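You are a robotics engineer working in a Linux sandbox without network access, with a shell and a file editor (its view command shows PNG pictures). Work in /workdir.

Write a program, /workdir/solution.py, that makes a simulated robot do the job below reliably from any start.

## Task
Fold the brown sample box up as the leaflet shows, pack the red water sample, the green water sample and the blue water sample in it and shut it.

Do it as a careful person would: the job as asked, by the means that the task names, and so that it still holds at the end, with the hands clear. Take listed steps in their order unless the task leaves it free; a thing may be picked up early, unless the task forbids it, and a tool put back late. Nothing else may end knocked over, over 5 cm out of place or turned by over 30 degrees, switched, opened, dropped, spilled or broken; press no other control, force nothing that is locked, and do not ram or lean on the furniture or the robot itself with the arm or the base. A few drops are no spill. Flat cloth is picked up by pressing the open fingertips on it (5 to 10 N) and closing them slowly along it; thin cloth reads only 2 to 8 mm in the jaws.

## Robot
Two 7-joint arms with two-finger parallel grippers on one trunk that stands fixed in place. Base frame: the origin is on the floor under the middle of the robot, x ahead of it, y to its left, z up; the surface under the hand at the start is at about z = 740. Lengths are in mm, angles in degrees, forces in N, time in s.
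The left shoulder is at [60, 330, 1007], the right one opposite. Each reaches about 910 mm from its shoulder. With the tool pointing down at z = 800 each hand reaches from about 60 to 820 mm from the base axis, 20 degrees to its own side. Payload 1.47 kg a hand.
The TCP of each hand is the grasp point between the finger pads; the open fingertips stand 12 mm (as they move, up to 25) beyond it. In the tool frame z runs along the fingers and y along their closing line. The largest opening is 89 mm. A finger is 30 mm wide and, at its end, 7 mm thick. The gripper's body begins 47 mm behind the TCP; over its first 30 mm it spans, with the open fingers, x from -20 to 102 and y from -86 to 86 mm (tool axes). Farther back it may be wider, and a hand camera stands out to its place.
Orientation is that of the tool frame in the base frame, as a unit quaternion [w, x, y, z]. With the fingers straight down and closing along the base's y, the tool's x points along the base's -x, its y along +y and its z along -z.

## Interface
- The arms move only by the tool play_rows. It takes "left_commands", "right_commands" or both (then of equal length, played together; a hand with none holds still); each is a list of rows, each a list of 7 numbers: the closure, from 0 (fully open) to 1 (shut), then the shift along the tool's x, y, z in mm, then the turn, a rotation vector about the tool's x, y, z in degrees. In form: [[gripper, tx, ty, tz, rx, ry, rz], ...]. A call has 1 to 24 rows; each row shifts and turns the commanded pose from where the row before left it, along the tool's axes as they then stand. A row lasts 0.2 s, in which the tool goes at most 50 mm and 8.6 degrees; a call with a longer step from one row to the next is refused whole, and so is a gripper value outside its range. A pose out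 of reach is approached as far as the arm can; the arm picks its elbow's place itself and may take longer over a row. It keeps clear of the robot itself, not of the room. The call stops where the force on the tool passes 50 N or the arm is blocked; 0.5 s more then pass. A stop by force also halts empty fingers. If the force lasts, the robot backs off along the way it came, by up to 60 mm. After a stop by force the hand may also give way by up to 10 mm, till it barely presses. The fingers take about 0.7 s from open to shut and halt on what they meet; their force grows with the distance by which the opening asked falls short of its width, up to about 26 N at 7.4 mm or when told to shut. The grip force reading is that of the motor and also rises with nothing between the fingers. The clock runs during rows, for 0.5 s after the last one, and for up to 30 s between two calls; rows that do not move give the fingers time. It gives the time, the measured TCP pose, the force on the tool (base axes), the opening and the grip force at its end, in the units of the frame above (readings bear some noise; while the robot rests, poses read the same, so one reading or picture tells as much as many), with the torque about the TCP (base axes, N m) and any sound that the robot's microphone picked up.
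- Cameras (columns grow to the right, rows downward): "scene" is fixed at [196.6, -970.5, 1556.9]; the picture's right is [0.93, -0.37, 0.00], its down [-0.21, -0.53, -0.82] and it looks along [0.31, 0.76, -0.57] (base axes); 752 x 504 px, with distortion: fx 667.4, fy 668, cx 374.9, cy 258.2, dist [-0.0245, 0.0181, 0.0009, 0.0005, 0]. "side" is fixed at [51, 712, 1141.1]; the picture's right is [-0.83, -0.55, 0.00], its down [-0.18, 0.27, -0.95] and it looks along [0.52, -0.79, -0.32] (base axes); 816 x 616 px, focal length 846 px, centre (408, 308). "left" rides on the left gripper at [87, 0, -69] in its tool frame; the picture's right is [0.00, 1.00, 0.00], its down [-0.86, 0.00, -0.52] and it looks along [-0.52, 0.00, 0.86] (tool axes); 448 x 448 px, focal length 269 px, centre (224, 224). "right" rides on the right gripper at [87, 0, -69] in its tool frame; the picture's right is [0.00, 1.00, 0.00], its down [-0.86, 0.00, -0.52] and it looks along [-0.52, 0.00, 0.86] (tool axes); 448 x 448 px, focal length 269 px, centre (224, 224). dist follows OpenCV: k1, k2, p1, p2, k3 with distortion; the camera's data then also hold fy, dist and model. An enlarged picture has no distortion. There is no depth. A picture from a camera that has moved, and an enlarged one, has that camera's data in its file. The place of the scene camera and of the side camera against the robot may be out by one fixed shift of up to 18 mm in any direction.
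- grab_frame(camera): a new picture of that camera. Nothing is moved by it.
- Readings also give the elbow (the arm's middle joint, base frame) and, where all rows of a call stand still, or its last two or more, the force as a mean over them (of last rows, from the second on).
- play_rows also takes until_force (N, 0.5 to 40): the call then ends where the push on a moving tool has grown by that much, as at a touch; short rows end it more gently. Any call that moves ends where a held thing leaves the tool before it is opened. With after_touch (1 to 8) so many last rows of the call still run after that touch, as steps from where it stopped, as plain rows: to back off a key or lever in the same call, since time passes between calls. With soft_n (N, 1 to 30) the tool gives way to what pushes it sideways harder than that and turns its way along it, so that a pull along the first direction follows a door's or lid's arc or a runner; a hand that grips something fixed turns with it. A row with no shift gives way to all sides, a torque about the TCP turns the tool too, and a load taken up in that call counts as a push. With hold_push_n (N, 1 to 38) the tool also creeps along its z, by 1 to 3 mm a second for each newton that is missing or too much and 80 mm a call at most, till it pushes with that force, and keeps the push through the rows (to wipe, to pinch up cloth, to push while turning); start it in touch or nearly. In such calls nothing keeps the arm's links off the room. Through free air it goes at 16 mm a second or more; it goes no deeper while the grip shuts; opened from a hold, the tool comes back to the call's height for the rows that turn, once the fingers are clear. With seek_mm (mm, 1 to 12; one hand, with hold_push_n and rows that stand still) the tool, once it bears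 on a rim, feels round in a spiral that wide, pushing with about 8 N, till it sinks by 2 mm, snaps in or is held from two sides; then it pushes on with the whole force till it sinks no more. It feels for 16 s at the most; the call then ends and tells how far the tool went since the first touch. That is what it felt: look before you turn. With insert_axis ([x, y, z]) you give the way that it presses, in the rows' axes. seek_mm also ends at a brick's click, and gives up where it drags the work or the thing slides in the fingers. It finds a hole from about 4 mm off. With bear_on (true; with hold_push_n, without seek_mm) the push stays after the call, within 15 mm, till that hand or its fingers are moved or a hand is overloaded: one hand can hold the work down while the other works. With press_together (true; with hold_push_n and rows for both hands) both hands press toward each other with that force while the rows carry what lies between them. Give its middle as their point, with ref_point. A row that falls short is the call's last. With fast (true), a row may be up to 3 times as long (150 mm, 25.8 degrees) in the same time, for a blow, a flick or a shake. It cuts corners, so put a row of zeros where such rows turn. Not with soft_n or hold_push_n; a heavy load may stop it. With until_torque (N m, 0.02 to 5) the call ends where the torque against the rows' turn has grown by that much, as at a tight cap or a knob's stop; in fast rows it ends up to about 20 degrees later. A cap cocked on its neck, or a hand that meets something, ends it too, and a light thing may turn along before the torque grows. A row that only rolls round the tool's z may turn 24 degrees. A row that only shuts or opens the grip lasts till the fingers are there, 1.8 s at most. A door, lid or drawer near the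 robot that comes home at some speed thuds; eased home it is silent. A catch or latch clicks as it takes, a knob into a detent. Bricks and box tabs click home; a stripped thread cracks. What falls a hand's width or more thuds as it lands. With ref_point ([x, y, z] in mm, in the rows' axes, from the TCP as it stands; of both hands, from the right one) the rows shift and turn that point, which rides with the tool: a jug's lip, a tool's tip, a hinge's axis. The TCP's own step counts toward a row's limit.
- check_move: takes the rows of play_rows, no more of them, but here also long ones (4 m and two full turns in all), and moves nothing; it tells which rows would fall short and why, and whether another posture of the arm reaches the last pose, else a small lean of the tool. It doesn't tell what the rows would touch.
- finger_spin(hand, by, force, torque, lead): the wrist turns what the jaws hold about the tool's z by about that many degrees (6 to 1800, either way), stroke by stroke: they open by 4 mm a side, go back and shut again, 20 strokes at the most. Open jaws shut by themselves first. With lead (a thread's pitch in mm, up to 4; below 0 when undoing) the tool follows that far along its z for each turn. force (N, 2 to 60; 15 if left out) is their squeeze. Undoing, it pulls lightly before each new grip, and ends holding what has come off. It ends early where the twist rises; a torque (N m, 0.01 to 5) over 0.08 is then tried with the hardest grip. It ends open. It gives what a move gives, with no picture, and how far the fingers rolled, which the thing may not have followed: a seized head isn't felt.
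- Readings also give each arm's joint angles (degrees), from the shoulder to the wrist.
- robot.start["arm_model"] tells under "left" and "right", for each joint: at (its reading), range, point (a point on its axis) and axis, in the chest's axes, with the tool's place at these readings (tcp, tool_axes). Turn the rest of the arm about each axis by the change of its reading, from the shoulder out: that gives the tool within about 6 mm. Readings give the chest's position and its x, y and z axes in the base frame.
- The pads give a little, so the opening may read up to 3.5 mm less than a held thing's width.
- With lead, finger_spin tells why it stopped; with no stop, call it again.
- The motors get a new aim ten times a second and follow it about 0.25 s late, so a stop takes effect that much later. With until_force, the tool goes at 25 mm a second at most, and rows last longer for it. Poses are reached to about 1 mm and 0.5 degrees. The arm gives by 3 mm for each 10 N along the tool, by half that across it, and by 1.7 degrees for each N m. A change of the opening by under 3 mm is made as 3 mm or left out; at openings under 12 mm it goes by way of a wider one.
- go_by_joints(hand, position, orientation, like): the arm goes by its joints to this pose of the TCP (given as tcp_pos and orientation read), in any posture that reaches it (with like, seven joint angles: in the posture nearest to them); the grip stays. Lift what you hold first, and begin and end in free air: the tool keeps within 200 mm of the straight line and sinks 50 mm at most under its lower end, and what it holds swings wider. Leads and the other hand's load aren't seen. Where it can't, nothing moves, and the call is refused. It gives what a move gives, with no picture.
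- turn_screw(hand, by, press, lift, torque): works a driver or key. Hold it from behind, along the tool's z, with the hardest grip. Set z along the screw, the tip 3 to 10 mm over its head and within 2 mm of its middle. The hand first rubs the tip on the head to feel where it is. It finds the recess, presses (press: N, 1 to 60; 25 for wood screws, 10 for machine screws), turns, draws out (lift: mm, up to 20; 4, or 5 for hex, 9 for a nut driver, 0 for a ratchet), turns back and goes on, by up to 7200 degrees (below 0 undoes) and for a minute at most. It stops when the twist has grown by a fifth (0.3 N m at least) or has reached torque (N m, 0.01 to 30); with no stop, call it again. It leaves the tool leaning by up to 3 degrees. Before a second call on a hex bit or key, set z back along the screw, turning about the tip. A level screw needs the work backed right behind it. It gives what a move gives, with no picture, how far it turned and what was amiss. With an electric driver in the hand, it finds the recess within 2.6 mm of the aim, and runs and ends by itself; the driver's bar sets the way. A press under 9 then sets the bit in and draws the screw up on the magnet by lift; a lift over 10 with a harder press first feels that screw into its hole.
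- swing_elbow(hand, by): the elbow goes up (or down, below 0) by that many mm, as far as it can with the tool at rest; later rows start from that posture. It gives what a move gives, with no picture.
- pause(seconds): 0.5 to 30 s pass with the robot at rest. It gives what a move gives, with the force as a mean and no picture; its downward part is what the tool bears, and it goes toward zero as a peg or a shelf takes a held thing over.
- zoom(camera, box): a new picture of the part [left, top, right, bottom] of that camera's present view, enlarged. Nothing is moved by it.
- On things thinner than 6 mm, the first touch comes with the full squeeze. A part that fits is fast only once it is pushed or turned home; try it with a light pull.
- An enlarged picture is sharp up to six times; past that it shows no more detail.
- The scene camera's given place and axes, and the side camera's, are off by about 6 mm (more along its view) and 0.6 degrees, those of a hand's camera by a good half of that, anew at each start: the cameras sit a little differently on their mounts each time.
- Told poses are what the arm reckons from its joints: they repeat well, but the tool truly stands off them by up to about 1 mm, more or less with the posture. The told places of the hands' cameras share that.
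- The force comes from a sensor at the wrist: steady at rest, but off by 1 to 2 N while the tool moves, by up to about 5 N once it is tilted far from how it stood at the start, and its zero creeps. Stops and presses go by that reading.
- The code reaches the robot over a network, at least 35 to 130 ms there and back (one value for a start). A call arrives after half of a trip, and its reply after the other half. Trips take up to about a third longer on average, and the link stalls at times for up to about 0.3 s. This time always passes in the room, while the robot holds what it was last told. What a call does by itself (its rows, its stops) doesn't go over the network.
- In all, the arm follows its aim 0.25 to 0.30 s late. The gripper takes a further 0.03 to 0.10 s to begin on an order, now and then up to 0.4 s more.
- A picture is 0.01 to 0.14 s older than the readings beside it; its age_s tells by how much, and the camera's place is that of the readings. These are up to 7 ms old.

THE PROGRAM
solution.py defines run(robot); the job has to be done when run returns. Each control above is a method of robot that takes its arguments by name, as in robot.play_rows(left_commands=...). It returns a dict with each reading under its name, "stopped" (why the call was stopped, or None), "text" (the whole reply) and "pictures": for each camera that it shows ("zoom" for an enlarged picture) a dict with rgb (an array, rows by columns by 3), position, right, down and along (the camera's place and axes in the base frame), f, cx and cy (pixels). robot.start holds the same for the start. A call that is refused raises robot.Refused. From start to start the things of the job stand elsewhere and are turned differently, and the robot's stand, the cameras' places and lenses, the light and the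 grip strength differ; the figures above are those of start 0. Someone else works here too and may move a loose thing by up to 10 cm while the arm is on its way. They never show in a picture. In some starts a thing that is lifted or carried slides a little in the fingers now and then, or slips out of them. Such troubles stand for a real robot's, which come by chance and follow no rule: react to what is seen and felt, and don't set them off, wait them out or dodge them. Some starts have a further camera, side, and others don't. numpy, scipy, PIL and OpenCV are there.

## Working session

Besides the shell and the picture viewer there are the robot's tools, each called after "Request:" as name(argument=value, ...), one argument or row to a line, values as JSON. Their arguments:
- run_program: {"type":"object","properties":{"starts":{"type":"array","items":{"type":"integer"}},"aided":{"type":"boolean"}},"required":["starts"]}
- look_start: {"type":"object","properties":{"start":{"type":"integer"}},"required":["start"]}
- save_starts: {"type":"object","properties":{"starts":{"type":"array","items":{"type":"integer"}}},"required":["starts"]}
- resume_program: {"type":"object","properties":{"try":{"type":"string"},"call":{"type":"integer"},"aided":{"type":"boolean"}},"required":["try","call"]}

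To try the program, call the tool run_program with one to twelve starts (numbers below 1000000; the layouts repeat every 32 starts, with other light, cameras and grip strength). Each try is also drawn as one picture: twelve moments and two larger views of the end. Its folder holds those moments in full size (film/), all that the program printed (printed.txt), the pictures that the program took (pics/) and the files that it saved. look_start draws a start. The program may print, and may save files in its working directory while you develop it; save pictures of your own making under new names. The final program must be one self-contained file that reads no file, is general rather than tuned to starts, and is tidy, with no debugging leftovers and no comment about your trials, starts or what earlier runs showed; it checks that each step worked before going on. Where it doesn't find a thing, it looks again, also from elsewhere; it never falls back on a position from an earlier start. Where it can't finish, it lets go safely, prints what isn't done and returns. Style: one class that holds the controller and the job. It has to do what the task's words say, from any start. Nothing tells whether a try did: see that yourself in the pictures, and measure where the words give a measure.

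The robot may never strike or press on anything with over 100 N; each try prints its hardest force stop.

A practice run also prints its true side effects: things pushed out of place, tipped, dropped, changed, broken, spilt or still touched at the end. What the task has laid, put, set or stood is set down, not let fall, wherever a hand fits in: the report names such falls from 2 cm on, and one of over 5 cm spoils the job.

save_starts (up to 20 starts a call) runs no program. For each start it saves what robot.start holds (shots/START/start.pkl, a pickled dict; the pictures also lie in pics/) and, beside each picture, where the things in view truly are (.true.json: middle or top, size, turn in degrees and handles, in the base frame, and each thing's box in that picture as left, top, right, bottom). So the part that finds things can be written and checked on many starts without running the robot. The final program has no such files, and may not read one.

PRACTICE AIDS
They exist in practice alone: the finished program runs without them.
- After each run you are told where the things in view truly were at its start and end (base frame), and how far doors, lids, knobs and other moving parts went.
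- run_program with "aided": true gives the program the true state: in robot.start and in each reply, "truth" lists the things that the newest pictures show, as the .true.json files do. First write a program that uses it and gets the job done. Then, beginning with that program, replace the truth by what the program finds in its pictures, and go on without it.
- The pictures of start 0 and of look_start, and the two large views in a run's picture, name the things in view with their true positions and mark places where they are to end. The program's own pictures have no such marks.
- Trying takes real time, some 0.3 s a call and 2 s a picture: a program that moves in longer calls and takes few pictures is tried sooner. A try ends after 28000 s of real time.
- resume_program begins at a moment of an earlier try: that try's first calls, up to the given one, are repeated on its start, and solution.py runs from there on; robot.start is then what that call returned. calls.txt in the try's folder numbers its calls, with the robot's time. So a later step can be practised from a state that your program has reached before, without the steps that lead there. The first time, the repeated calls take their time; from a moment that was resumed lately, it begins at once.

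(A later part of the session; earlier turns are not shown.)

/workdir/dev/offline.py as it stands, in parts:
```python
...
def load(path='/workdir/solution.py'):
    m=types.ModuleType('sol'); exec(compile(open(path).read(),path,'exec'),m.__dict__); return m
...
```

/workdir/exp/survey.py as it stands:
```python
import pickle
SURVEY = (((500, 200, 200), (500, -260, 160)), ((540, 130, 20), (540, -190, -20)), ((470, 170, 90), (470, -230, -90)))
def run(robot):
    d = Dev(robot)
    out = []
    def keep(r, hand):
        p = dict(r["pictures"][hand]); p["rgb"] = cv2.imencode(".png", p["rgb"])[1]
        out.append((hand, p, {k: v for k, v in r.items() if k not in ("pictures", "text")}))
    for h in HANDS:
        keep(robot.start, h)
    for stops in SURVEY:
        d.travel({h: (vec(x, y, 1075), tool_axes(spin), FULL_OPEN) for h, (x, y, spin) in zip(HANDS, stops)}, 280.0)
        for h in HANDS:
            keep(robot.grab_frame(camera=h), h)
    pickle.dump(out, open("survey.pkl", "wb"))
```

Request:
run_program(
  starts=[0,4,7,12,19,20,23,24,31],
  aided=true,
)

```text
start 0: the program ran to its end; ended at 8 s after 10 calls; force stops 0; side effects: none; picture: runs/049_start0/film.png
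truly, at the start (base frame, mm): brown sample box middle [572.0, -10.0, 741.0], turned 75.0 degrees; red water sample middle [366.0, -174.0, 754.0], turned -80.0 degrees; brown sample box inside top [570.0, -9.0, 743.0], turned 75.0 degrees; green water sample middle [629.0, -211.0, 754.0], turned 148.0 degrees; blue water sample middle [462.0, 234.0, 754.0], turned 169.0 degrees; brown sample box right lid wing middle [428.0, 126.0, 741.0], turned to 0.0 degrees (shut 90.0, open 0.0); brown sample box right back ear middle [514.0, 113.0, 741.0], turned to 0.0 degrees (shut 90.0, open 0.0); brown sample box lid middle [407.0, 35.0, 741.0], turned to -0.0 degrees (shut 90.0, open 0.0); brown sample box lid flap middle [331.0, 56.0, 741.0], turned to 0.0 degrees (shut 90.0, open 0.0); brown sample box back wall middle [487.0, 13.0, 741.0], turned to -0.0 degrees (shut 90.0, open 0.0); brown sample box left back ear middle [461.0, -86.0, 741.0], turned to 0.0 degrees (shut 90.0, open 0.0); brown sample box right side middle [599.0, 90.0, 741.0], turned to 0.0 degrees (shut 90.0, open 0.0); brown sample box left lid wing middle [380.0, -54.0, 741.0], turned to 0.0 degrees (shut 90.0, open 0.0); brown sample box left side middle [545.0, -109.0, 741.0], turned to 0.0 degrees (shut 90.0, open 0.0); brown sample box left front ear middle [632.0, -133.0, 741.0], turned to -0.0 degrees (shut 90.0, open 0.0); brown sample box right front ear middle [686.0, 66.0, 741.0], turned to -0.0 degrees (shut 90.0, open 0.0)
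truly, at the end (base frame, mm): brown sample box middle [572.0, -10.0, 741.0], turned 75.0 degrees; red water sample middle [366.0, -174.0, 754.0], turned -80.0 degrees; brown sample box inside top [570.0, -9.0, 743.0], turned 75.0 degrees; green water sample middle [629.0, -211.0, 754.0], turned 148.0 degrees; blue water sample middle [462.0, 234.0, 754.0], turned 169.0 degrees; brown sample box right lid wing middle [428.0, 126.0, 741.0], turned to 0.0 degrees (shut 90.0, open 0.0); brown sample box right back ear middle [514.0, 113.0, 741.0], turned to 0.0 degrees (shut 90.0, open 0.0); brown sample box left side middle [545.0, -109.0, 741.0], turned to 0.0 degrees (shut 90.0, open 0.0); brown sample box left back ear middle [461.0, -86.0, 741.0], turned to 0.0 degrees (shut 90.0, open 0.0); brown sample box lid middle [407.0, 35.0, 741.0], turned to -0.0 degrees (shut 90.0, open 0.0); brown sample box right side middle [599.0, 90.0, 741.0], turned to 0.0 degrees (shut 90.0, open 0.0); brown sample box back wall middle [487.0, 13.0, 741.0], turned to -0.0 degrees (shut 90.0, open 0.0); brown sample box lid flap middle [331.0, 56.0, 741.0], turned to 0.0 degrees (shut 90.0, open 0.0); brown sample box left front ear middle [632.0, -133.0, 741.0], turned to -0.0 degrees (shut 90.0, open 0.0); brown sample box left lid wing middle [380.0, -54.0, 741.0], turned to 0.0 degrees (shut 90.0, open 0.0); brown sample box right front ear middle [686.0, 66.0, 741.0], turned to -0.0 degrees (shut 90.0, open 0.0)
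truly, parts that move: brown sample box right lid wing turns from 90 (shut) to 0 (open) degrees: 0 at the start, 0 to 0 on the way, 0 at the end; brown sample box right back ear turns from 90 (shut) to 0 (open) degrees: 0 at the start, 0 to 0 on the way, 0 at the end; brown sample box lid turns from 90 (shut) to 0 (open) degrees: -0 at the start, -0 to -0 on the way, -0 at the end; brown sample box lid flap turns from 90 (shut) to 0 (open) degrees: 0 at the start, 0 to 0 on the way, 0 at the end; brown sample box back wall turns from 90 (shut) to 0 (open) degrees: -0 at the start, -0 to -0 on the way, -0 at the end; brown sample box left back ear turns from 90 (shut) to 0 (open) degrees: 0 at the start, 0 to 0 on the way, 0 at the end; brown sample box right side turns from 90 (shut) to 0 (open) degrees: 0 at the start, 0 to 0 on the way, 0 at the end; brown sample box left lid wing turns from 90 (shut) to 0 (open) degrees: 0 at the start, 0 to 0 on the way, 0 at the end

start 4: the program ran to its end; ended at 7 s after 9 calls; force stops 0; side effects: none; picture: runs/049_start4/film.png
truly, at the start (base frame, mm): brown sample box middle [615.0, 80.0, 741.0], turned -142.0 degrees; red water sample middle [669.0, -204.0, 754.0], turned -5.0 degrees; brown sample box inside top [616.0, 78.0, 743.0], turned -142.0 degrees; green water sample middle [430.0, 25.0, 754.0], turned -92.0 degrees; blue water sample middle [716.0, 217.0, 754.0], turned 115.0 degrees; brown sample box inner wall middle [529.0, 187.0, 741.0], turned to 0.0 degrees (shut 90.0, open 0.0); brown sample box wall top middle [544.0, 168.0, 741.0], turned to -0.0 degrees (shut 90.0, open 0.0); brown sample box right front ear middle [478.0, 86.0, 741.0], turned to -0.0 degrees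 (shut 90.0, open 0.0); brown sample box front wall middle [560.0, 149.0, 741.0], turned to -0.0 degrees (shut 90.0, open 0.0); brown sample box right side middle [534.0, 15.0, 741.0], turned to 0.0 degrees (shut 90.0, open 0.0); brown sample box right back ear middle [589.0, -53.0, 741.0], turned to 0.0 degrees (shut 90.0, open 0.0); brown sample box left front ear middle [639.0, 215.0, 741.0], turned to -0.0 degrees (shut 90.0, open 0.0); brown sample box right lid wing middle [650.0, -114.0, 741.0], turned to 0.0 degrees (shut 90.0, open 0.0); brown sample box left side middle [696.0, 144.0, 741.0], turned to 0.0 degrees (shut 90.0, open 0.0)
truly, at the end (base frame, mm): brown sample box middle [615.0, 80.0, 741.0], turned -142.0 degrees; red water sample middle [669.0, -204.0, 754.0], turned -5.0 degrees; brown sample box inside top [616.0, 78.0, 743.0], turned -142.0 degrees; green water sample middle [430.0, 25.0, 754.0], turned -92.0 degrees; blue water sample middle [716.0, 217.0, 754.0], turned 115.0 degrees; brown sample box inner wall middle [529.0, 187.0, 741.0], turned to 0.0 degrees (shut 90.0, open 0.0); brown sample box wall top middle [544.0, 168.0, 741.0], turned to -0.0 degrees (shut 90.0, open 0.0); brown sample box right front ear middle [478.0, 86.0, 741.0], turned to -0.0 degrees (shut 90.0, open 0.0); brown sample box front wall middle [560.0, 149.0, 741.0], turned to -0.0 degrees (shut 90.0, open 0.0); brown sample box right side middle [534.0, 15.0, 741.0], turned to 0.0 degrees (shut 90.0, open 0.0); brown sample box left front ear middle [639.0, 215.0, 741.0], turned to -0.0 degrees (shut 90.0, open 0.0); brown sample box right back ear middle [589.0, -53.0, 741.0], turned to 0.0 degrees (shut 90.0, open 0.0); brown sample box right lid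 wing middle [650.0, -114.0, 741.0], turned to 0.0 degrees (shut 90.0, open 0.0); brown sample box left side middle [696.0, 144.0, 741.0], turned to 0.0 degrees (shut 90.0, open 0.0); brown sample box back wall middle [670.0, 11.0, 741.0], turned to -0.0 degrees (shut 90.0, open 0.0); brown sample box left back ear middle [750.0, 75.0, 741.0], turned to 0.0 degrees (shut 90.0, open 0.0)
truly, parts that move: brown sample box inner wall turns from 90 (shut) to 0 (open) degrees: 0 at the start, 0 to 0 on the way, 0 at the end; brown sample box wall top turns from 90 (shut) to 0 (open) degrees: -0 at the start, -0 to -0 on the way, -0 at the end; brown sample box right front ear turns from 90 (shut) to 0 (open) degrees: -0 at the start, -0 to -0 on the way, -0 at the end; brown sample box front wall turns from 90 (shut) to 0 (open) degrees: -0 at the start, -0 to -0 on the way, -0 at the end; brown sample box right side turns from 90 (shut) to 0 (open) degrees: 0 at the start, 0 to 0 on the way, 0 at the end; brown sample box right back ear turns from 90 (shut) to 0 (open) degrees: 0 at the start, 0 to 0 on the way, 0 at the end; brown sample box left front ear turns from 90 (shut) to 0 (open) degrees: -0 at the start, -0 to -0 on the way, -0 at the end; brown sample box right lid wing turns from 90 (shut) to 0 (open) degrees: 0 at the start, 0 to 0 on the way, 0 at the end

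start 7: the program ran to its end; ended at 10 s after 12 calls; force stops 0; side effects: none; picture: runs/049_start7/film.png
truly, at the start (base frame, mm): brown sample box middle [523.0, -67.0, 741.0], turned -142.0 degrees; red water sample middle [402.0, -214.0, 754.0], turned -57.0 degrees; brown sample box inside top [524.0, -69.0, 743.0], turned -142.0 degrees; green water sample middle [558.0, -336.0, 754.0], turned 154.0 degrees; blue water sample middle [753.0, 150.0, 754.0], turned 128.0 degrees; brown sample box inner wall middle [438.0, 41.0, 741.0], turned to 0.0 degrees (shut 90.0, open 0.0); brown sample box wall top middle [453.0, 21.0, 741.0], turned to -0.0 degrees (shut 90.0, open 0.0); brown sample box left front ear middle [548.0, 67.0, 741.0], turned to -0.0 degrees (shut 90.0, open 0.0); brown sample box front wall middle [468.0, 2.0, 741.0], turned to -0.0 degrees (shut 90.0, open 0.0); brown sample box right back ear middle [496.0, -200.0, 741.0], turned to 0.0 degrees (shut 90.0, open 0.0); brown sample box right lid wing middle [558.0, -262.0, 741.0], turned to 0.0 degrees (shut 90.0, open 0.0); brown sample box right front ear middle [386.0, -60.0, 741.0], turned to -0.0 degrees (shut 90.0, open 0.0); brown sample box right side middle [442.0, -131.0, 741.0], turned to 0.0 degrees (shut 90.0, open 0.0); brown sample box left side middle [604.0, -4.0, 741.0], turned to 0.0 degrees (shut 90.0, open 0.0); brown sample box back wall middle [578.0, -137.0, 741.0], turned to -0.0 degrees (shut 90.0, open 0.0); brown sample box lid middle [629.0, -202.0, 741.0], turned to -0.0 degrees (shut 90.0, open 0.0)
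truly, at the end (base frame, mm): brown sample box middle [523.0, -67.0, 741.0], turned -142.0 degrees; red water sample middle [402.0, -214.0, 754.0], turned -57.0 degrees; brown sample box inside top [524.0, -69.0, 743.0], turned -142.0 degrees; green water sample middle [558.0, -336.0, 754.0], turned 154.0 degrees; blue water sample middle [753.0, 150.0, 754.0], turned 128.0 degrees; brown sample box right back ear middle [496.0, -200.0, 741.0], turned to 0.0 degrees (shut 90.0, open 0.0); brown sample box right lid wing middle [558.0, -262.0, 741.0], turned to 0.0 degrees (shut 90.0, open 0.0); brown sample box right side middle [442.0, -131.0, 741.0], turned to 0.0 degrees (shut 90.0, open 0.0); brown sample box left front ear middle [548.0, 67.0, 741.0], turned to -0.0 degrees (shut 90.0, open 0.0); brown sample box inner wall middle [438.0, 41.0, 741.0], turned to 0.0 degrees (shut 90.0, open 0.0); brown sample box back wall middle [578.0, -137.0, 741.0], turned to -0.0 degrees (shut 90.0, open 0.0); brown sample box wall top middle [453.0, 21.0, 741.0], turned to -0.0 degrees (shut 90.0, open 0.0); brown sample box lid middle [629.0, -202.0, 741.0], turned to -0.0 degrees (shut 90.0, open 0.0); brown sample box front wall middle [468.0, 2.0, 741.0], turned to -0.0 degrees (shut 90.0, open 0.0); brown sample box right front ear middle [386.0, -60.0, 741.0], turned to -0.0 degrees (shut 90.0, open 0.0); brown sample box lid flap middle [678.0, -264.0, 741.0], turned to 0.0 degrees (shut 90.0, open 0.0)
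truly, parts that move: brown sample box inner wall turns from 90 (shut) to 0 (open) degrees: 0 at the start, 0 to 0 on the way, 0 at the end; brown sample box wall top turns from 90 (shut) to 0 (open) degrees: -0 at the start, -0 to -0 on the way, -0 at the end; brown sample box left front ear turns from 90 (shut) to 0 (open) degrees: -0 at the start, -0 to -0 on the way, -0 at the end; brown sample box front wall turns from 90 (shut) to 0 (open) degrees: -0 at the start, -0 to -0 on the way, -0 at the end; brown sample box right back ear turns from 90 (shut) to 0 (open) degrees: 0 at the start, 0 to 0 on the way, 0 at the end; brown sample box right lid wing turns from 90 (shut) to 0 (open) degrees: 0 at the start, 0 to 0 on the way, 0 at the end; brown sample box right front ear turns from 90 (shut) to 0 (open) degrees: -0 at the start, -0 to -0 on the way, -0 at the end; brown sample box right side turns from 90 (shut) to 0 (open) degrees: 0 at the start, 0 to 0 on the way, 0 at the end

start 12: the program ran to its end; ended at 11 s after 12 calls; force stops 0; side effects: none; picture: runs/049_start12/film.png
truly, at the start (base frame, mm): brown sample box middle [543.0, 27.0, 741.0], turned -161.0 degrees; red water sample middle [411.0, -145.0, 754.0], turned -16.0 degrees; brown sample box inside top [543.0, 26.0, 743.0], turned -161.0 degrees; green water sample middle [459.0, -259.0, 754.0], turned 128.0 degrees; blue water sample middle [768.0, 43.0, 754.0], turned -104.0 degrees; brown sample box inner wall middle [497.0, 157.0, 741.0], turned to 0.0 degrees (shut 90.0, open 0.0); brown sample box wall top middle [505.0, 134.0, 741.0], turned to -0.0 degrees (shut 90.0, open 0.0); brown sample box right front ear middle [416.0, 79.0, 741.0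], turned to -0.0 degrees (shut 90.0, open 0.0); brown sample box front wall middle [514.0, 111.0, 741.0], turned to -0.0 degrees (shut 90.0, open 0.0); brown sample box right lid wing middle [512.0, -167.0, 741.0], turned to 0.0 degrees (shut 90.0, open 0.0); brown sample box lid flap middle [625.0, -208.0, 741.0], turned to 0.0 degrees (shut 90.0, open 0.0); brown sample box right side middle [445.0, -7.0, 741.0], turned to 0.0 degrees (shut 90.0, open 0.0); brown sample box lid middle [599.0, -134.0, 741.0], turned to -0.0 degrees (shut 90.0, open 0.0); brown sample box left front ear middle [610.0, 147.0, 741.0], turned to -0.0 degrees (shut 90.0, open 0.0); brown sample box right back ear middle [474.0, -89.0, 741.0], turned to 0.0 degrees (shut 90.0, open 0.0); brown sample box left side middle [640.0, 61.0, 741.0], turned to 0.0 degrees (shut 90.0, open 0.0)
truly, at the end (base frame, mm): brown sample box middle [543.0, 27.0, 741.0], turned -161.0 degrees; red water sample middle [411.0, -145.0, 754.0], turned -16.0 degrees; brown sample box inside top [543.0, 26.0, 743.0], turned -161.0 degrees; green water sample middle [459.0, -259.0, 754.0], turned 128.0 degrees; blue water sample middle [768.0, 43.0, 754.0], turned -104.0 degrees; brown sample box inner wall middle [497.0, 157.0, 741.0], turned to 0.0 degrees (shut 90.0, open 0.0); brown sample box wall top middle [505.0, 134.0, 741.0], turned to -0.0 degrees (shut 90.0, open 0.0); brown sample box front wall middle [514.0, 111.0, 741.0], turned to -0.0 degrees (shut 90.0, open 0.0); brown sample box right lid wing middle [512.0, -167.0, 741.0], turned to 0.0 degrees (shut 90.0, open 0.0); brown sample box right front ear middle [416.0, 79.0, 741.0], turned to -0.0 degrees (shut 90.0, open 0.0); brown sample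 box left front ear middle [610.0, 147.0, 741.0], turned to -0.0 degrees (shut 90.0, open 0.0); brown sample box right back ear middle [474.0, -89.0, 741.0], turned to 0.0 degrees (shut 90.0, open 0.0); brown sample box lid flap middle [625.0, -208.0, 741.0], turned to 0.0 degrees (shut 90.0, open 0.0); brown sample box lid middle [599.0, -134.0, 741.0], turned to -0.0 degrees (shut 90.0, open 0.0); brown sample box right side middle [445.0, -7.0, 741.0], turned to 0.0 degrees (shut 90.0, open 0.0); brown sample box left side middle [640.0, 61.0, 741.0], turned to 0.0 degrees (shut 90.0, open 0.0)
truly, parts that move: brown sample box inner wall turns from 90 (shut) to 0 (open) degrees: 0 at the start, 0 to 0 on the way, 0 at the end; brown sample box wall top turns from 90 (shut) to 0 (open) degrees: -0 at the start, -0 to -0 on the way, -0 at the end; brown sample box right front ear turns from 90 (shut) to 0 (open) degrees: -0 at the start, -0 to -0 on the way, -0 at the end; brown sample box front wall turns from 90 (shut) to 0 (open) degrees: -0 at the start, -0 to -0 on the way, -0 at the end; brown sample box right lid wing turns from 90 (shut) to 0 (open) degrees: 0 at the start, 0 to 0 on the way, 0 at the end; brown sample box lid flap turns from 90 (shut) to 0 (open) degrees: 0 at the start, 0 to 0 on the way, 0 at the end; brown sample box right side turns from 90 (shut) to 0 (open) degrees: 0 at the start, 0 to 0 on the way, 0 at the end; brown sample box lid turns from 90 (shut) to 0 (open) degrees: -0 at the start, -0 to -0 on the way, -0 at the end

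start 19: the program ran to its end; ended at 7 s after 10 calls; force stops 0; side effects: none; picture: runs/049_start19/film.png
truly, at the start (base frame, mm): brown sample box middle [518.0, -35.0, 741.0], turned -157.0 degrees; red water sample middle [333.0, -132.0, 754.0], turned 128.0 degrees; brown sample box inside top [518.0, -37.0, 743.0], turned -157.0 degrees; green water sample middle [437.0, -193.0, 754.0], turned 153.0 degrees; blue water sample middle [724.0, 107.0, 754.0], turned 19.0 degrees; brown sample box right lid wing middle [500.0, -232.0, 741.0], turned to 0.0 degrees (shut 90.0, open 0.0); brown sample box inner wall middle [464.0, 91.0, 741.0], turned to 0.0 degrees (shut 90.0, open 0.0); brown sample box wall top middle [473.0, 69.0, 741.0], turned to -0.0 degrees (shut 90.0, open 0.0); brown sample box front wall middle [483.0, 46.0, 741.0], turned to -0.0 degrees (shut 90.0, open 0.0); brown sample box right back ear middle [457.0, -156.0, 741.0], turned to 0.0 degrees (shut 90.0, open 0.0); brown sample box lid middle [585.0, -193.0, 741.0], turned to -0.0 degrees (shut 90.0, open 0.0); brown sample box lid flap middle [616.0, -265.0, 741.0], turned to 0.0 degrees (shut 90.0, open 0.0); brown sample box right front ear middle [387.0, 7.0, 741.0], turned to -0.0 degrees (shut 90.0, open 0.0); brown sample box left front ear middle [577.0, 88.0, 741.0], turned to -0.0 degrees (shut 90.0, open 0.0); brown sample box back wall middle [552.0, -116.0, 741.0], turned to -0.0 degrees (shut 90.0, open 0.0); brown sample box right side middle [423.0, -76.0, 741.0], turned to 0.0 degrees (shut 90.0, open 0.0)
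truly, at the end (base frame, mm): brown sample box middle [518.0, -35.0, 741.0], turned -157.0 degrees; red water sample middle [333.0, -132.0, 754.0], turned 128.0 degrees; brown sample box inside top [518.0, -37.0, 743.0], turned -157.0 degrees; green water sample middle [437.0, -193.0, 754.0], turned 153.0 degrees; blue water sample middle [724.0, 107.0, 754.0], turned 19.0 degrees; brown sample box right lid wing middle [500.0, -232.0, 741.0], turned to 0.0 degrees (shut 90.0, open 0.0); brown sample box right back ear middle [457.0, -156.0, 741.0], turned to 0.0 degrees (shut 90.0, open 0.0); brown sample box inner wall middle [464.0, 91.0, 741.0], turned to 0.0 degrees (shut 90.0, open 0.0); brown sample box wall top middle [473.0, 69.0, 741.0], turned to -0.0 degrees (shut 90.0, open 0.0); brown sample box lid middle [585.0, -193.0, 741.0], turned to -0.0 degrees (shut 90.0, open 0.0); brown sample box front wall middle [483.0, 46.0, 741.0], turned to -0.0 degrees (shut 90.0, open 0.0); brown sample box left front ear middle [577.0, 88.0, 741.0], turned to -0.0 degrees (shut 90.0, open 0.0); brown sample box back wall middle [552.0, -116.0, 741.0], turned to -0.0 degrees (shut 90.0, open 0.0); brown sample box lid flap middle [616.0, -265.0, 741.0], turned to 0.0 degrees (shut 90.0, open 0.0); brown sample box right side middle [423.0, -76.0, 741.0], turned to 0.0 degrees (shut 90.0, open 0.0); brown sample box right front ear middle [387.0, 7.0, 741.0], turned to -0.0 degrees (shut 90.0, open 0.0)
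truly, parts that move: brown sample box right lid wing turns from 90 (shut) to 0 (open) degrees: 0 at the start, 0 to 0 on the way, 0 at the end; brown sample box inner wall turns from 90 (shut) to 0 (open) degrees: 0 at the start, 0 to 0 on the way, 0 at the end; brown sample box wall top turns from 90 (shut) to 0 (open) degrees: -0 at the start, -0 to -0 on the way, -0 at the end; brown sample box front wall turns from 90 (shut) to 0 (open) degrees: -0 at the start, -0 to -0 on the way, -0 at the end; brown sample box right back ear turns from 90 (shut) to 0 (open) degrees: 0 at the start, 0 to 0 on the way, 0 at the end; brown sample box lid turns from 90 (shut) to 0 (open) degrees: -0 at the start, -0 to -0 on the way, -0 at the end; brown sample box lid flap turns from 90 (shut) to 0 (open) degrees: 0 at the start, 0 to 0 on the way, 0 at the end; brown sample box right front ear turns from 90 (shut) to 0 (open) degrees: -0 at the start, -0 to -0 on the way, -0 at the end

start 20: the program ran to its end; ended at 11 s after 10 calls; force stops 0; side effects: none; picture: runs/049_start20/film.png
truly, at the start (base frame, mm): brown sample box middle [551.0, -201.0, 741.0], turned 47.0 degrees; red water sample middle [307.0, -109.0, 755.0], turned 62.0 degrees; brown sample box inside top [549.0, -199.0, 743.0], turned 47.0 degrees; green water sample middle [408.0, -286.0, 754.0], turned -34.0 degrees; blue water sample middle [751.0, -49.0, 754.0], turned 56.0 degrees; brown sample box left front ear middle [546.0, -337.0, 741.0], turned to 0.0 degrees (shut 90.0, open 0.0); brown sample box right lid wing middle [487.0, -14.0, 742.0], turned to 0.0 degrees (shut 90.0, open 0.0); brown sample box left side middle [480.0, -276.0, 741.0], turned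 to 0.0 degrees (shut 90.0, open 0.0); brown sample box lid flap middle [368.0, -30.0, 741.0], turned to 0.0 degrees (shut 90.0, open 0.0); brown sample box lid middle [426.0, -83.0, 742.0], turned to -0.0 degrees (shut 90.0, open 0.0); brown sample box right back ear middle [557.0, -66.0, 741.0], turned to 0.0 degrees (shut 90.0, open 0.0); brown sample box wall top middle [633.0, -278.0, 741.0], turned to 0.0 degrees (shut 90.0, open 0.0); brown sample box front wall middle [615.0, -261.0, 741.0], turned to 0.0 degrees (shut 90.0, open 0.0); brown sample box inner wall middle [651.0, -295.0, 741.0], turned to 0.0 degrees (shut 90.0, open 0.0); brown sample box back wall middle [486.0, -140.0, 742.0], turned to 0.0 degrees (shut 90.0, open 0.0); brown sample box left back ear middle [416.0, -216.0, 742.0], turned to 0.0 degrees (shut 90.0, open 0.0)
truly, at the end (base frame, mm): brown sample box middle [551.0, -201.0, 741.0], turned 47.0 degrees; red water sample middle [307.0, -109.0, 755.0], turned 62.0 degrees; brown sample box inside top [549.0, -199.0, 743.0], turned 47.0 degrees; green water sample middle [408.0, -286.0, 754.0], turned -34.0 degrees; blue water sample middle [751.0, -49.0, 754.0], turned 56.0 degrees; brown sample box left side middle [480.0, -276.0, 741.0], turned to 0.0 degrees (shut 90.0, open 0.0); brown sample box left back ear middle [416.0, -216.0, 742.0], turned to 0.0 degrees (shut 90.0, open 0.0); brown sample box back wall middle [486.0, -140.0, 742.0], turned to 0.0 degrees (shut 90.0, open 0.0); brown sample box left front ear middle [546.0, -337.0, 741.0], turned to 0.0 degrees (shut 90.0, open 0.0); brown sample box left lid wing middle [360.0, -149.0, 742.0], turned to 0.0 degrees (shut 90.0, open 0.0); brown sample box front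 wall middle [615.0, -261.0, 741.0], turned to 0.0 degrees (shut 90.0, open 0.0); brown sample box lid middle [426.0, -83.0, 742.0], turned to -0.0 degrees (shut 90.0, open 0.0); brown sample box wall top middle [633.0, -278.0, 741.0], turned to 0.0 degrees (shut 90.0, open 0.0); brown sample box right side middle [621.0, -125.0, 741.0], turned to -0.0 degrees (shut 90.0, open 0.0); brown sample box right lid wing middle [487.0, -14.0, 742.0], turned to 0.0 degrees (shut 90.0, open 0.0); brown sample box right back ear middle [557.0, -66.0, 741.0], turned to 0.0 degrees (shut 90.0, open 0.0)
truly, parts that move: brown sample box left front ear turns from 90 (shut) to 0 (open) degrees: 0 at the start, 0 to 0 on the way, 0 at the end; brown sample box right lid wing turns from 90 (shut) to 0 (open) degrees: 0 at the start, 0 to 0 on the way, 0 at the end; brown sample box left side turns from 90 (shut) to 0 (open) degrees: 0 at the start, 0 to 0 on the way, 0 at the end; brown sample box lid flap turns from 90 (shut) to 0 (open) degrees: 0 at the start, 0 to 0 on the way, 0 at the end; brown sample box lid turns from 90 (shut) to 0 (open) degrees: -0 at the start, -0 to -0 on the way, -0 at the end; brown sample box right back ear turns from 90 (shut) to 0 (open) degrees: 0 at the start, 0 to 0 on the way, 0 at the end; brown sample box wall top turns from 90 (shut) to 0 (open) degrees: 0 at the start, 0 to 0 on the way, 0 at the end; brown sample box front wall turns from 90 (shut) to 0 (open) degrees: 0 at the start, 0 to 0 on the way, 0 at the end

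start 23: the program ran to its end; ended at 6 s after 9 calls; force stops 0; side effects: none; picture: runs/049_start23/film.png
truly, at the start (base frame, mm): brown sample box middle [351.0, -26.0, 741.0], turned -97.0 degrees; red water sample middle [399.0, -200.0, 754.0], turned -112.0 degrees; brown sample box inside top [352.0, -26.0, 743.0], turned -97.0 degrees; green water sample middle [515.0, -211.0, 754.0], turned 136.0 degrees; blue water sample middle [393.0, 228.0, 754.0], turned 174.0 degrees; brown sample box right back ear middle [425.0, -139.0, 741.0], turned to 0.0 degrees (shut 90.0, open 0.0); brown sample box right side middle [338.0, -128.0, 741.0], turned to 0.0 degrees (shut 90.0, open 0.0); brown sample box right lid wing middle [512.0, -140.0, 741.0], turned to 0.0 degrees (shut 90.0, open 0.0); brown sample box left side middle [363.0, 76.0, 741.0], turned to 0.0 degrees (shut 90.0, open 0.0); brown sample box left back ear middle [450.0, 65.0, 741.0], turned to 0.0 degrees (shut 90.0, open 0.0); brown sample box back wall middle [438.0, -37.0, 741.0], turned to -0.0 degrees (shut 90.0, open 0.0); brown sample box left front ear middle [273.0, 87.0, 741.0], turned to -0.0 degrees (shut 90.0, open 0.0); brown sample box right front ear middle [248.0, -117.0, 741.0], turned to -0.0 degrees (shut 90.0, open 0.0); brown sample box lid middle [521.0, -47.0, 741.0], turned to -0.0 degrees (shut 90.0, open 0.0); brown sample box front wall middle [263.0, -15.0, 741.0], turned to -0.0 degrees (shut 90.0, open 0.0); brown sample box left lid wing middle [535.0, 45.0, 741.0], turned to 0.0 degrees (shut 90.0, open 0.0)
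truly, at the end (base frame, mm): brown sample box middle [351.0, -26.0, 741.0], turned -97.0 degrees; red water sample middle [399.0, -200.0, 754.0], turned -112.0 degrees; brown sample box inside top [352.0, -26.0, 743.0], turned -97.0 degrees; green water sample middle [515.0, -211.0, 754.0], turned 136.0 degrees; blue water sample middle [393.0, 228.0, 754.0], turned 174.0 degrees; brown sample box right lid wing middle [512.0, -140.0, 741.0], turned to 0.0 degrees (shut 90.0, open 0.0); brown sample box right back ear middle [425.0, -139.0, 741.0], turned to 0.0 degrees (shut 90.0, open 0.0); brown sample box left back ear middle [450.0, 65.0, 741.0], turned to 0.0 degrees (shut 90.0, open 0.0); brown sample box left lid wing middle [535.0, 45.0, 741.0], turned to 0.0 degrees (shut 90.0, open 0.0); brown sample box left side middle [363.0, 76.0, 741.0], turned to 0.0 degrees (shut 90.0, open 0.0); brown sample box right side middle [338.0, -128.0, 741.0], turned to 0.0 degrees (shut 90.0, open 0.0); brown sample box lid middle [521.0, -47.0, 741.0], turned to -0.0 degrees (shut 90.0, open 0.0); brown sample box back wall middle [438.0, -37.0, 741.0], turned to -0.0 degrees (shut 90.0, open 0.0); box leaflet middle [779.0, 131.0, 873.0], turned -88.0 degrees; brown sample box left front ear middle [273.0, 87.0, 741.0], turned to -0.0 degrees (shut 90.0, open 0.0); brown sample box lid flap middle [598.0, -56.0, 741.0], turned to 0.0 degrees (shut 90.0, open 0.0)
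truly, parts that move: brown sample box right back ear turns from 90 (shut) to 0 (open) degrees: 0 at the start, 0 to 0 on the way, 0 at the end; brown sample box right side turns from 90 (shut) to 0 (open) degrees: 0 at the start, 0 to 0 on the way, 0 at the end; brown sample box right lid wing turns from 90 (shut) to 0 (open) degrees: 0 at the start, 0 to 0 on the way, 0 at the end; brown sample box left side turns from 90 (shut) to 0 (open) degrees: 0 at the start, 0 to 0 on the way, 0 at the end; brown sample box left back ear turns from 90 (shut) to 0 (open) degrees: 0 at the start, 0 to 0 on the way, 0 at the end; brown sample box back wall turns from 90 (shut) to 0 (open) degrees: -0 at the start, -0 to -0 on the way, -0 at the end; brown sample box left front ear turns from 90 (shut) to 0 (open) degrees: -0 at the start, -0 to -0 on the way, -0 at the end; brown sample box right front ear turns from 90 (shut) to 0 (open) degrees: -0 at the start, -0 to -0 on the way, -0 at the end

start 24: the program ran to its end; ended at 7 s after 10 calls; force stops 0; side effects: none; picture: runs/049_start24/film.png
truly, at the start (base frame, mm): brown sample box middle [513.0, -16.0, 741.0], turned -146.0 degrees; red water sample middle [335.0, -54.0, 754.0], turned -150.0 degrees; brown sample box inside top [514.0, -18.0, 743.0], turned -146.0 degrees; green water sample middle [458.0, -191.0, 754.0], turned -45.0 degrees; blue water sample middle [795.0, 46.0, 754.0], turned -43.0 degrees; brown sample box right lid wing middle [534.0, -212.0, 741.0], turned to 0.0 degrees (shut 90.0, open 0.0); brown sample box right back ear middle [477.0, -146.0, 741.0], turned to 0.0 degrees (shut 90.0, open 0.0); brown sample box lid middle [609.0, -158.0, 741.0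], turned to -0.0 degrees (shut 90.0, open 0.0); brown sample box back wall middle [563.0, -89.0, 741.0], turned to -0.0 degrees (shut 90.0, open 0.0); brown sample box lid flap middle [654.0, -223.0, 741.0], turned to 0.0 degrees (shut 90.0, open 0.0); brown sample box right side middle [428.0, -74.0, 741.0], turned to 0.0 degrees (shut 90.0, open 0.0); brown sample box left lid wing middle [688.0, -108.0, 741.0], turned to 0.0 degrees (shut 90.0, open 0.0); brown sample box left back ear middle [647.0, -31.0, 741.0], turned to 0.0 degrees (shut 90.0, open 0.0); brown sample box inner wall middle [436.0, 98.0, 741.0], turned to 0.0 degrees (shut 90.0, open 0.0); brown sample box wall top middle [449.0, 77.0, 741.0], turned to -0.0 degrees (shut 90.0, open 0.0); brown sample box right front ear middle [377.0, 1.0, 741.0], turned to -0.0 degrees (shut 90.0, open 0.0)
truly, at the end (base frame, mm): brown sample box middle [513.0, -16.0, 741.0], turned -146.0 degrees; red water sample middle [335.0, -54.0, 754.0], turned -150.0 degrees; brown sample box inside top [514.0, -18.0, 743.0], turned -146.0 degrees; green water sample middle [458.0, -191.0, 754.0], turned -45.0 degrees; blue water sample middle [795.0, 46.0, 754.0], turned -43.0 degrees; brown sample box right lid wing middle [534.0, -212.0, 741.0], turned to 0.0 degrees (shut 90.0, open 0.0); brown sample box inner wall middle [436.0, 98.0, 741.0], turned to 0.0 degrees (shut 90.0, open 0.0); brown sample box right back ear middle [477.0, -146.0, 741.0], turned to 0.0 degrees (shut 90.0, open 0.0); brown sample box left front ear middle [547.0, 116.0, 741.0], turned to -0.0 degrees (shut 90.0, open 0.0); brown sample box wall top middle [449.0, 77.0, 741.0], turned to -0.0 degrees (shut 90.0, open 0.0); brown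 sample box front wall middle [463.0, 57.0, 741.0], turned to -0.0 degrees (shut 90.0, open 0.0); brown sample box lid middle [609.0, -158.0, 741.0], turned to -0.0 degrees (shut 90.0, open 0.0); brown sample box right side middle [428.0, -74.0, 741.0], turned to 0.0 degrees (shut 90.0, open 0.0); brown sample box back wall middle [563.0, -89.0, 741.0], turned to -0.0 degrees (shut 90.0, open 0.0); brown sample box left side middle [598.0, 42.0, 741.0], turned to 0.0 degrees (shut 90.0, open 0.0); brown sample box lid flap middle [654.0, -223.0, 741.0], turned to 0.0 degrees (shut 90.0, open 0.0)
truly, parts that move: brown sample box right lid wing turns from 90 (shut) to 0 (open) degrees: 0 at the start, 0 to 0 on the way, 0 at the end; brown sample box right back ear turns from 90 (shut) to 0 (open) degrees: 0 at the start, 0 to 0 on the way, 0 at the end; brown sample box lid turns from 90 (shut) to 0 (open) degrees: -0 at the start, -0 to -0 on the way, -0 at the end; brown sample box back wall turns from 90 (shut) to 0 (open) degrees: -0 at the start, -0 to -0 on the way, -0 at the end; brown sample box lid flap turns from 90 (shut) to 0 (open) degrees: 0 at the start, 0 to 0 on the way, 0 at the end; brown sample box right side turns from 90 (shut) to 0 (open) degrees: 0 at the start, 0 to 0 on the way, 0 at the end; brown sample box left lid wing turns from 90 (shut) to 0 (open) degrees: 0 at the start, 0 to 0 on the way, 0 at the end; brown sample box left back ear turns from 90 (shut) to 0 (open) degrees: 0 at the start, 0 to 0 on the way, 0 at the end

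start 31: the program ran to its end; ended at 8 s after 10 calls; force stops 0; side effects: none; picture: runs/049_start31/film.png
truly, at the start (base frame, mm): brown sample box middle [575.0, -32.0, 742.0], turned -96.0 degrees; red water sample middle [492.0, -198.0, 754.0], turned 152.0 degrees; brown sample box inside top [577.0, -32.0, 743.0], turned -96.0 degrees; green water sample middle [751.0, -186.0, 755.0], turned 102.0 degrees; blue water sample middle [534.0, 187.0, 754.0], turned -35.0 degrees; brown sample box left front ear middle [497.0, 80.0, 741.0], turned to 0.0 degrees (shut 90.0, open 0.0); brown sample box left side middle [587.0, 70.0, 742.0], turned to 0.0 degrees (shut 90.0, open 0.0); brown sample box wall top middle [463.0, -19.0, 742.0], turned to 0.0 degrees (shut 90.0, open 0.0); brown sample box front wall middle [487.0, -22.0, 742.0], turned to -0.0 degrees (shut 90.0, open 0.0); brown sample box inner wall middle [438.0, -17.0, 742.0], turned to 0.0 degrees (shut 90.0, open 0.0); brown sample box right front ear middle [474.0, -124.0, 742.0], turned to -0.0 degrees (shut 90.0, open 0.0); brown sample box left back ear middle [674.0, 60.0, 742.0], turned to 0.0 degrees (shut 90.0, open 0.0); brown sample box right side middle [564.0, -135.0, 742.0], turned to -0.0 degrees (shut 90.0, open 0.0); brown sample box back wall middle [663.0, -42.0, 742.0], turned to -0.0 degrees (shut 90.0, open 0.0); brown sample box right back ear middle [651.0, -144.0, 742.0], turned to 0.0 degrees (shut 90.0, open 0.0); brown sample box left lid wing middle [758.0, 41.0, 742.0], turned to 0.0 degrees (shut 90.0, open 0.0)
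truly, at the end (base frame, mm): brown sample box middle [575.0, -32.0, 742.0], turned -96.0 degrees; red water sample middle [492.0, -198.0, 754.0], turned 152.0 degrees; brown sample box inside top [577.0, -32.0, 743.0], turned -96.0 degrees; green water sample middle [751.0, -186.0, 755.0], turned 102.0 degrees; blue water sample middle [534.0, 187.0, 754.0], turned -35.0 degrees; brown sample box left front ear middle [497.0, 80.0, 741.0], turned to 0.0 degrees (shut 90.0, open 0.0); brown sample box right front ear middle [474.0, -124.0, 742.0], turned to -0.0 degrees (shut 90.0, open 0.0); brown sample box right side middle [564.0, -135.0, 742.0], turned to -0.0 degrees (shut 90.0, open 0.0); brown sample box left side middle [587.0, 70.0, 742.0], turned to 0.0 degrees (shut 90.0, open 0.0); brown sample box inner wall middle [438.0, -17.0, 742.0], turned to 0.0 degrees (shut 90.0, open 0.0); brown sample box wall top middle [463.0, -19.0, 742.0], turned to 0.0 degrees (shut 90.0, open 0.0); brown sample box front wall middle [487.0, -22.0, 742.0], turned to -0.0 degrees (shut 90.0, open 0.0); brown sample box right back ear middle [651.0, -144.0, 742.0], turned to 0.0 degrees (shut 90.0, open 0.0); brown sample box left back ear middle [674.0, 60.0, 742.0], turned to 0.0 degrees (shut 90.0, open 0.0); brown sample box back wall middle [663.0, -42.0, 742.0], turned to -0.0 degrees (shut 90.0, open 0.0); brown sample box right lid wing middle [738.0, -144.0, 742.0], turned to -0.1 degrees (shut 90.0, open 0.0)
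truly, parts that move: brown sample box left front ear turns from 90 (shut) to 0 (open) degrees: 0 at the start, 0 to 0 on the way, 0 at the end; brown sample box left side turns from 90 (shut) to 0 (open) degrees: 0 at the start, 0 to 0 on the way, 0 at the end; brown sample box wall top turns from 90 (shut) to 0 (open) degrees: 0 at the start, 0 to 0 on the way, 0 at the end; brown sample box front wall turns from 90 (shut) to 0 (open) degrees: -0 at the start, -0 to -0 on the way, -0 at the end; brown sample box inner wall turns from 90 (shut) to 0 (open) degrees: 0 at the start, 0 to 0 on the way, 0 at the end; brown sample box right front ear turns from 90 (shut) to 0 (open) degrees: -0 at the start, -0 to -0 on the way, -0 at the end; brown sample box left back ear turns from 90 (shut) to 0 (open) degrees: 0 at the start, 0 to 0 on the way, 0 at the end; brown sample box right side turns from 90 (shut) to 0 (open) degrees: -0 at the start, -0 to -0 on the way, -0 at the end
```

```bash
cd /workdir
ls runs/049_start7 runs/049_start7/pics | head -40; python3 - <<'E'
import pickle,cv2,numpy as np
rows=[]
for s in (7,31):
    d=pickle.load(open(f'/workdir/runs/049_start{s}/survey.pkl','rb'))
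    ims=[cv2.resize(cv2.imdecode(p['rgb'],1),(380,380))[...,::-1] for h,p,r in d]
    rows+= [np.hstack(ims[:4]),np.hstack(ims[4:])]
    print([r['time_s'] for h,p,r in d],[p['age_s'] for h,p,r in d])
cv2.imwrite('/tmp/m.png',np.vstack(rows))
E
```

```text
runs/049_start7:
calls.txt
film
film.png
pics
printed.txt
solution.py
survey.pkl

runs/049_start7/pics:
000_left.json
000_left.png
000_right.json
000_right.png
000_scene.json
000_scene.png
000_side.json
000_side.png
006_left.json
006_left.png
007_right.json
007_right.png
009_left.json
009_left.png
010_right.json
010_right.png
012_left.json
012_left.png
013_right.json
013_right.pngTraceback (most recent call last):
  File "<stdin>", line 7, in <module>
KeyError: 'time_s'
```

View /tmp/m.png

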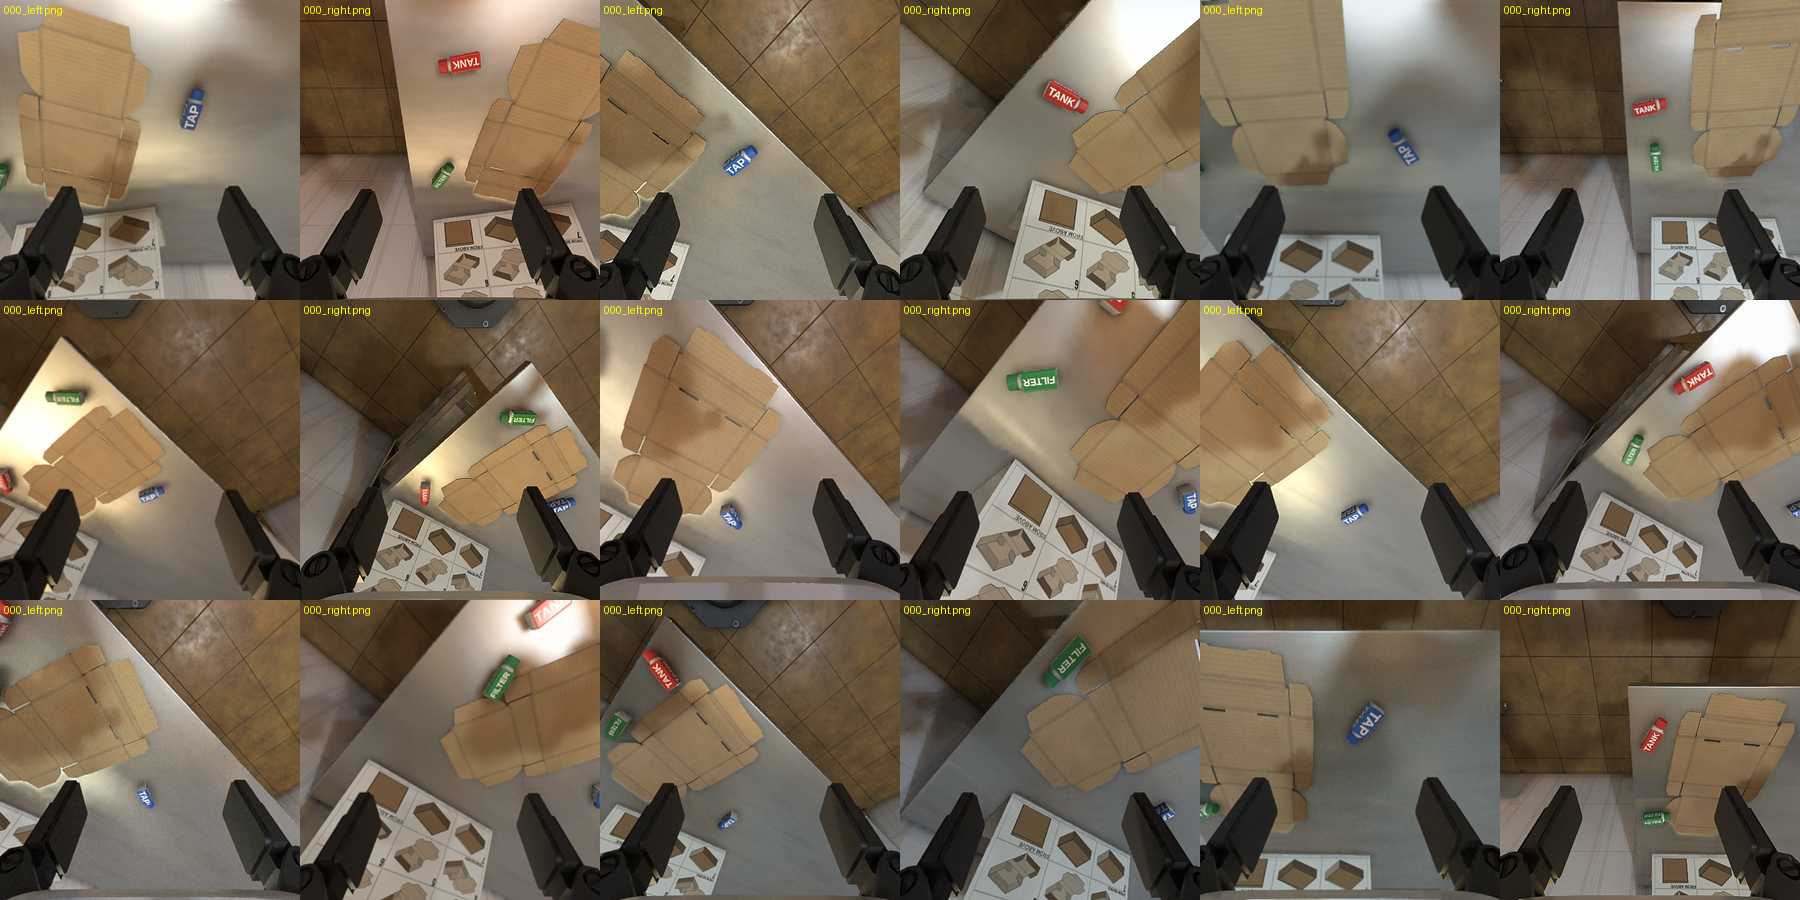

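```bash
cd /workdir; python3 - <<'E'
import pickle,cv2,numpy as np
rows=[]
for s in (7,31):
    d=pickle.load(open(f'/workdir/runs/049_start{s}/survey.pkl','rb'))
    ims=[cv2.resize(cv2.imdecode(p['rgb'],1),(360,360))[...,::-1] for h,p,r in d]
    rows+= [np.hstack(ims[:4]),np.hstack(ims[4:])]
    print(list(d[3][2]),[p['age_s'] for h,p,r in d])
cv2.imwrite('/tmp/m.png',np.vstack(rows))
E
grep -l leaflet runs/049_start*/pics/*.json shots/*/pics/*.true.json | head -30 | tr '\n' ' '
```

```text
['stopped', 'taken', 'truth'] [0.027, 0.035, 0.022, 0.043, 0.025, 0.022, 0.03, 0.028]
['stopped', 'taken', 'truth'] [0.029, 0.044, 0.036, 0.047, 0.038, 0.049, 0.026, 0.034]
shots/30/pics/000_left.true.json shots/30/pics/000_right.true.json shots/30/pics/000_scene.true.json shots/30/pics/000_side.true.json 
```

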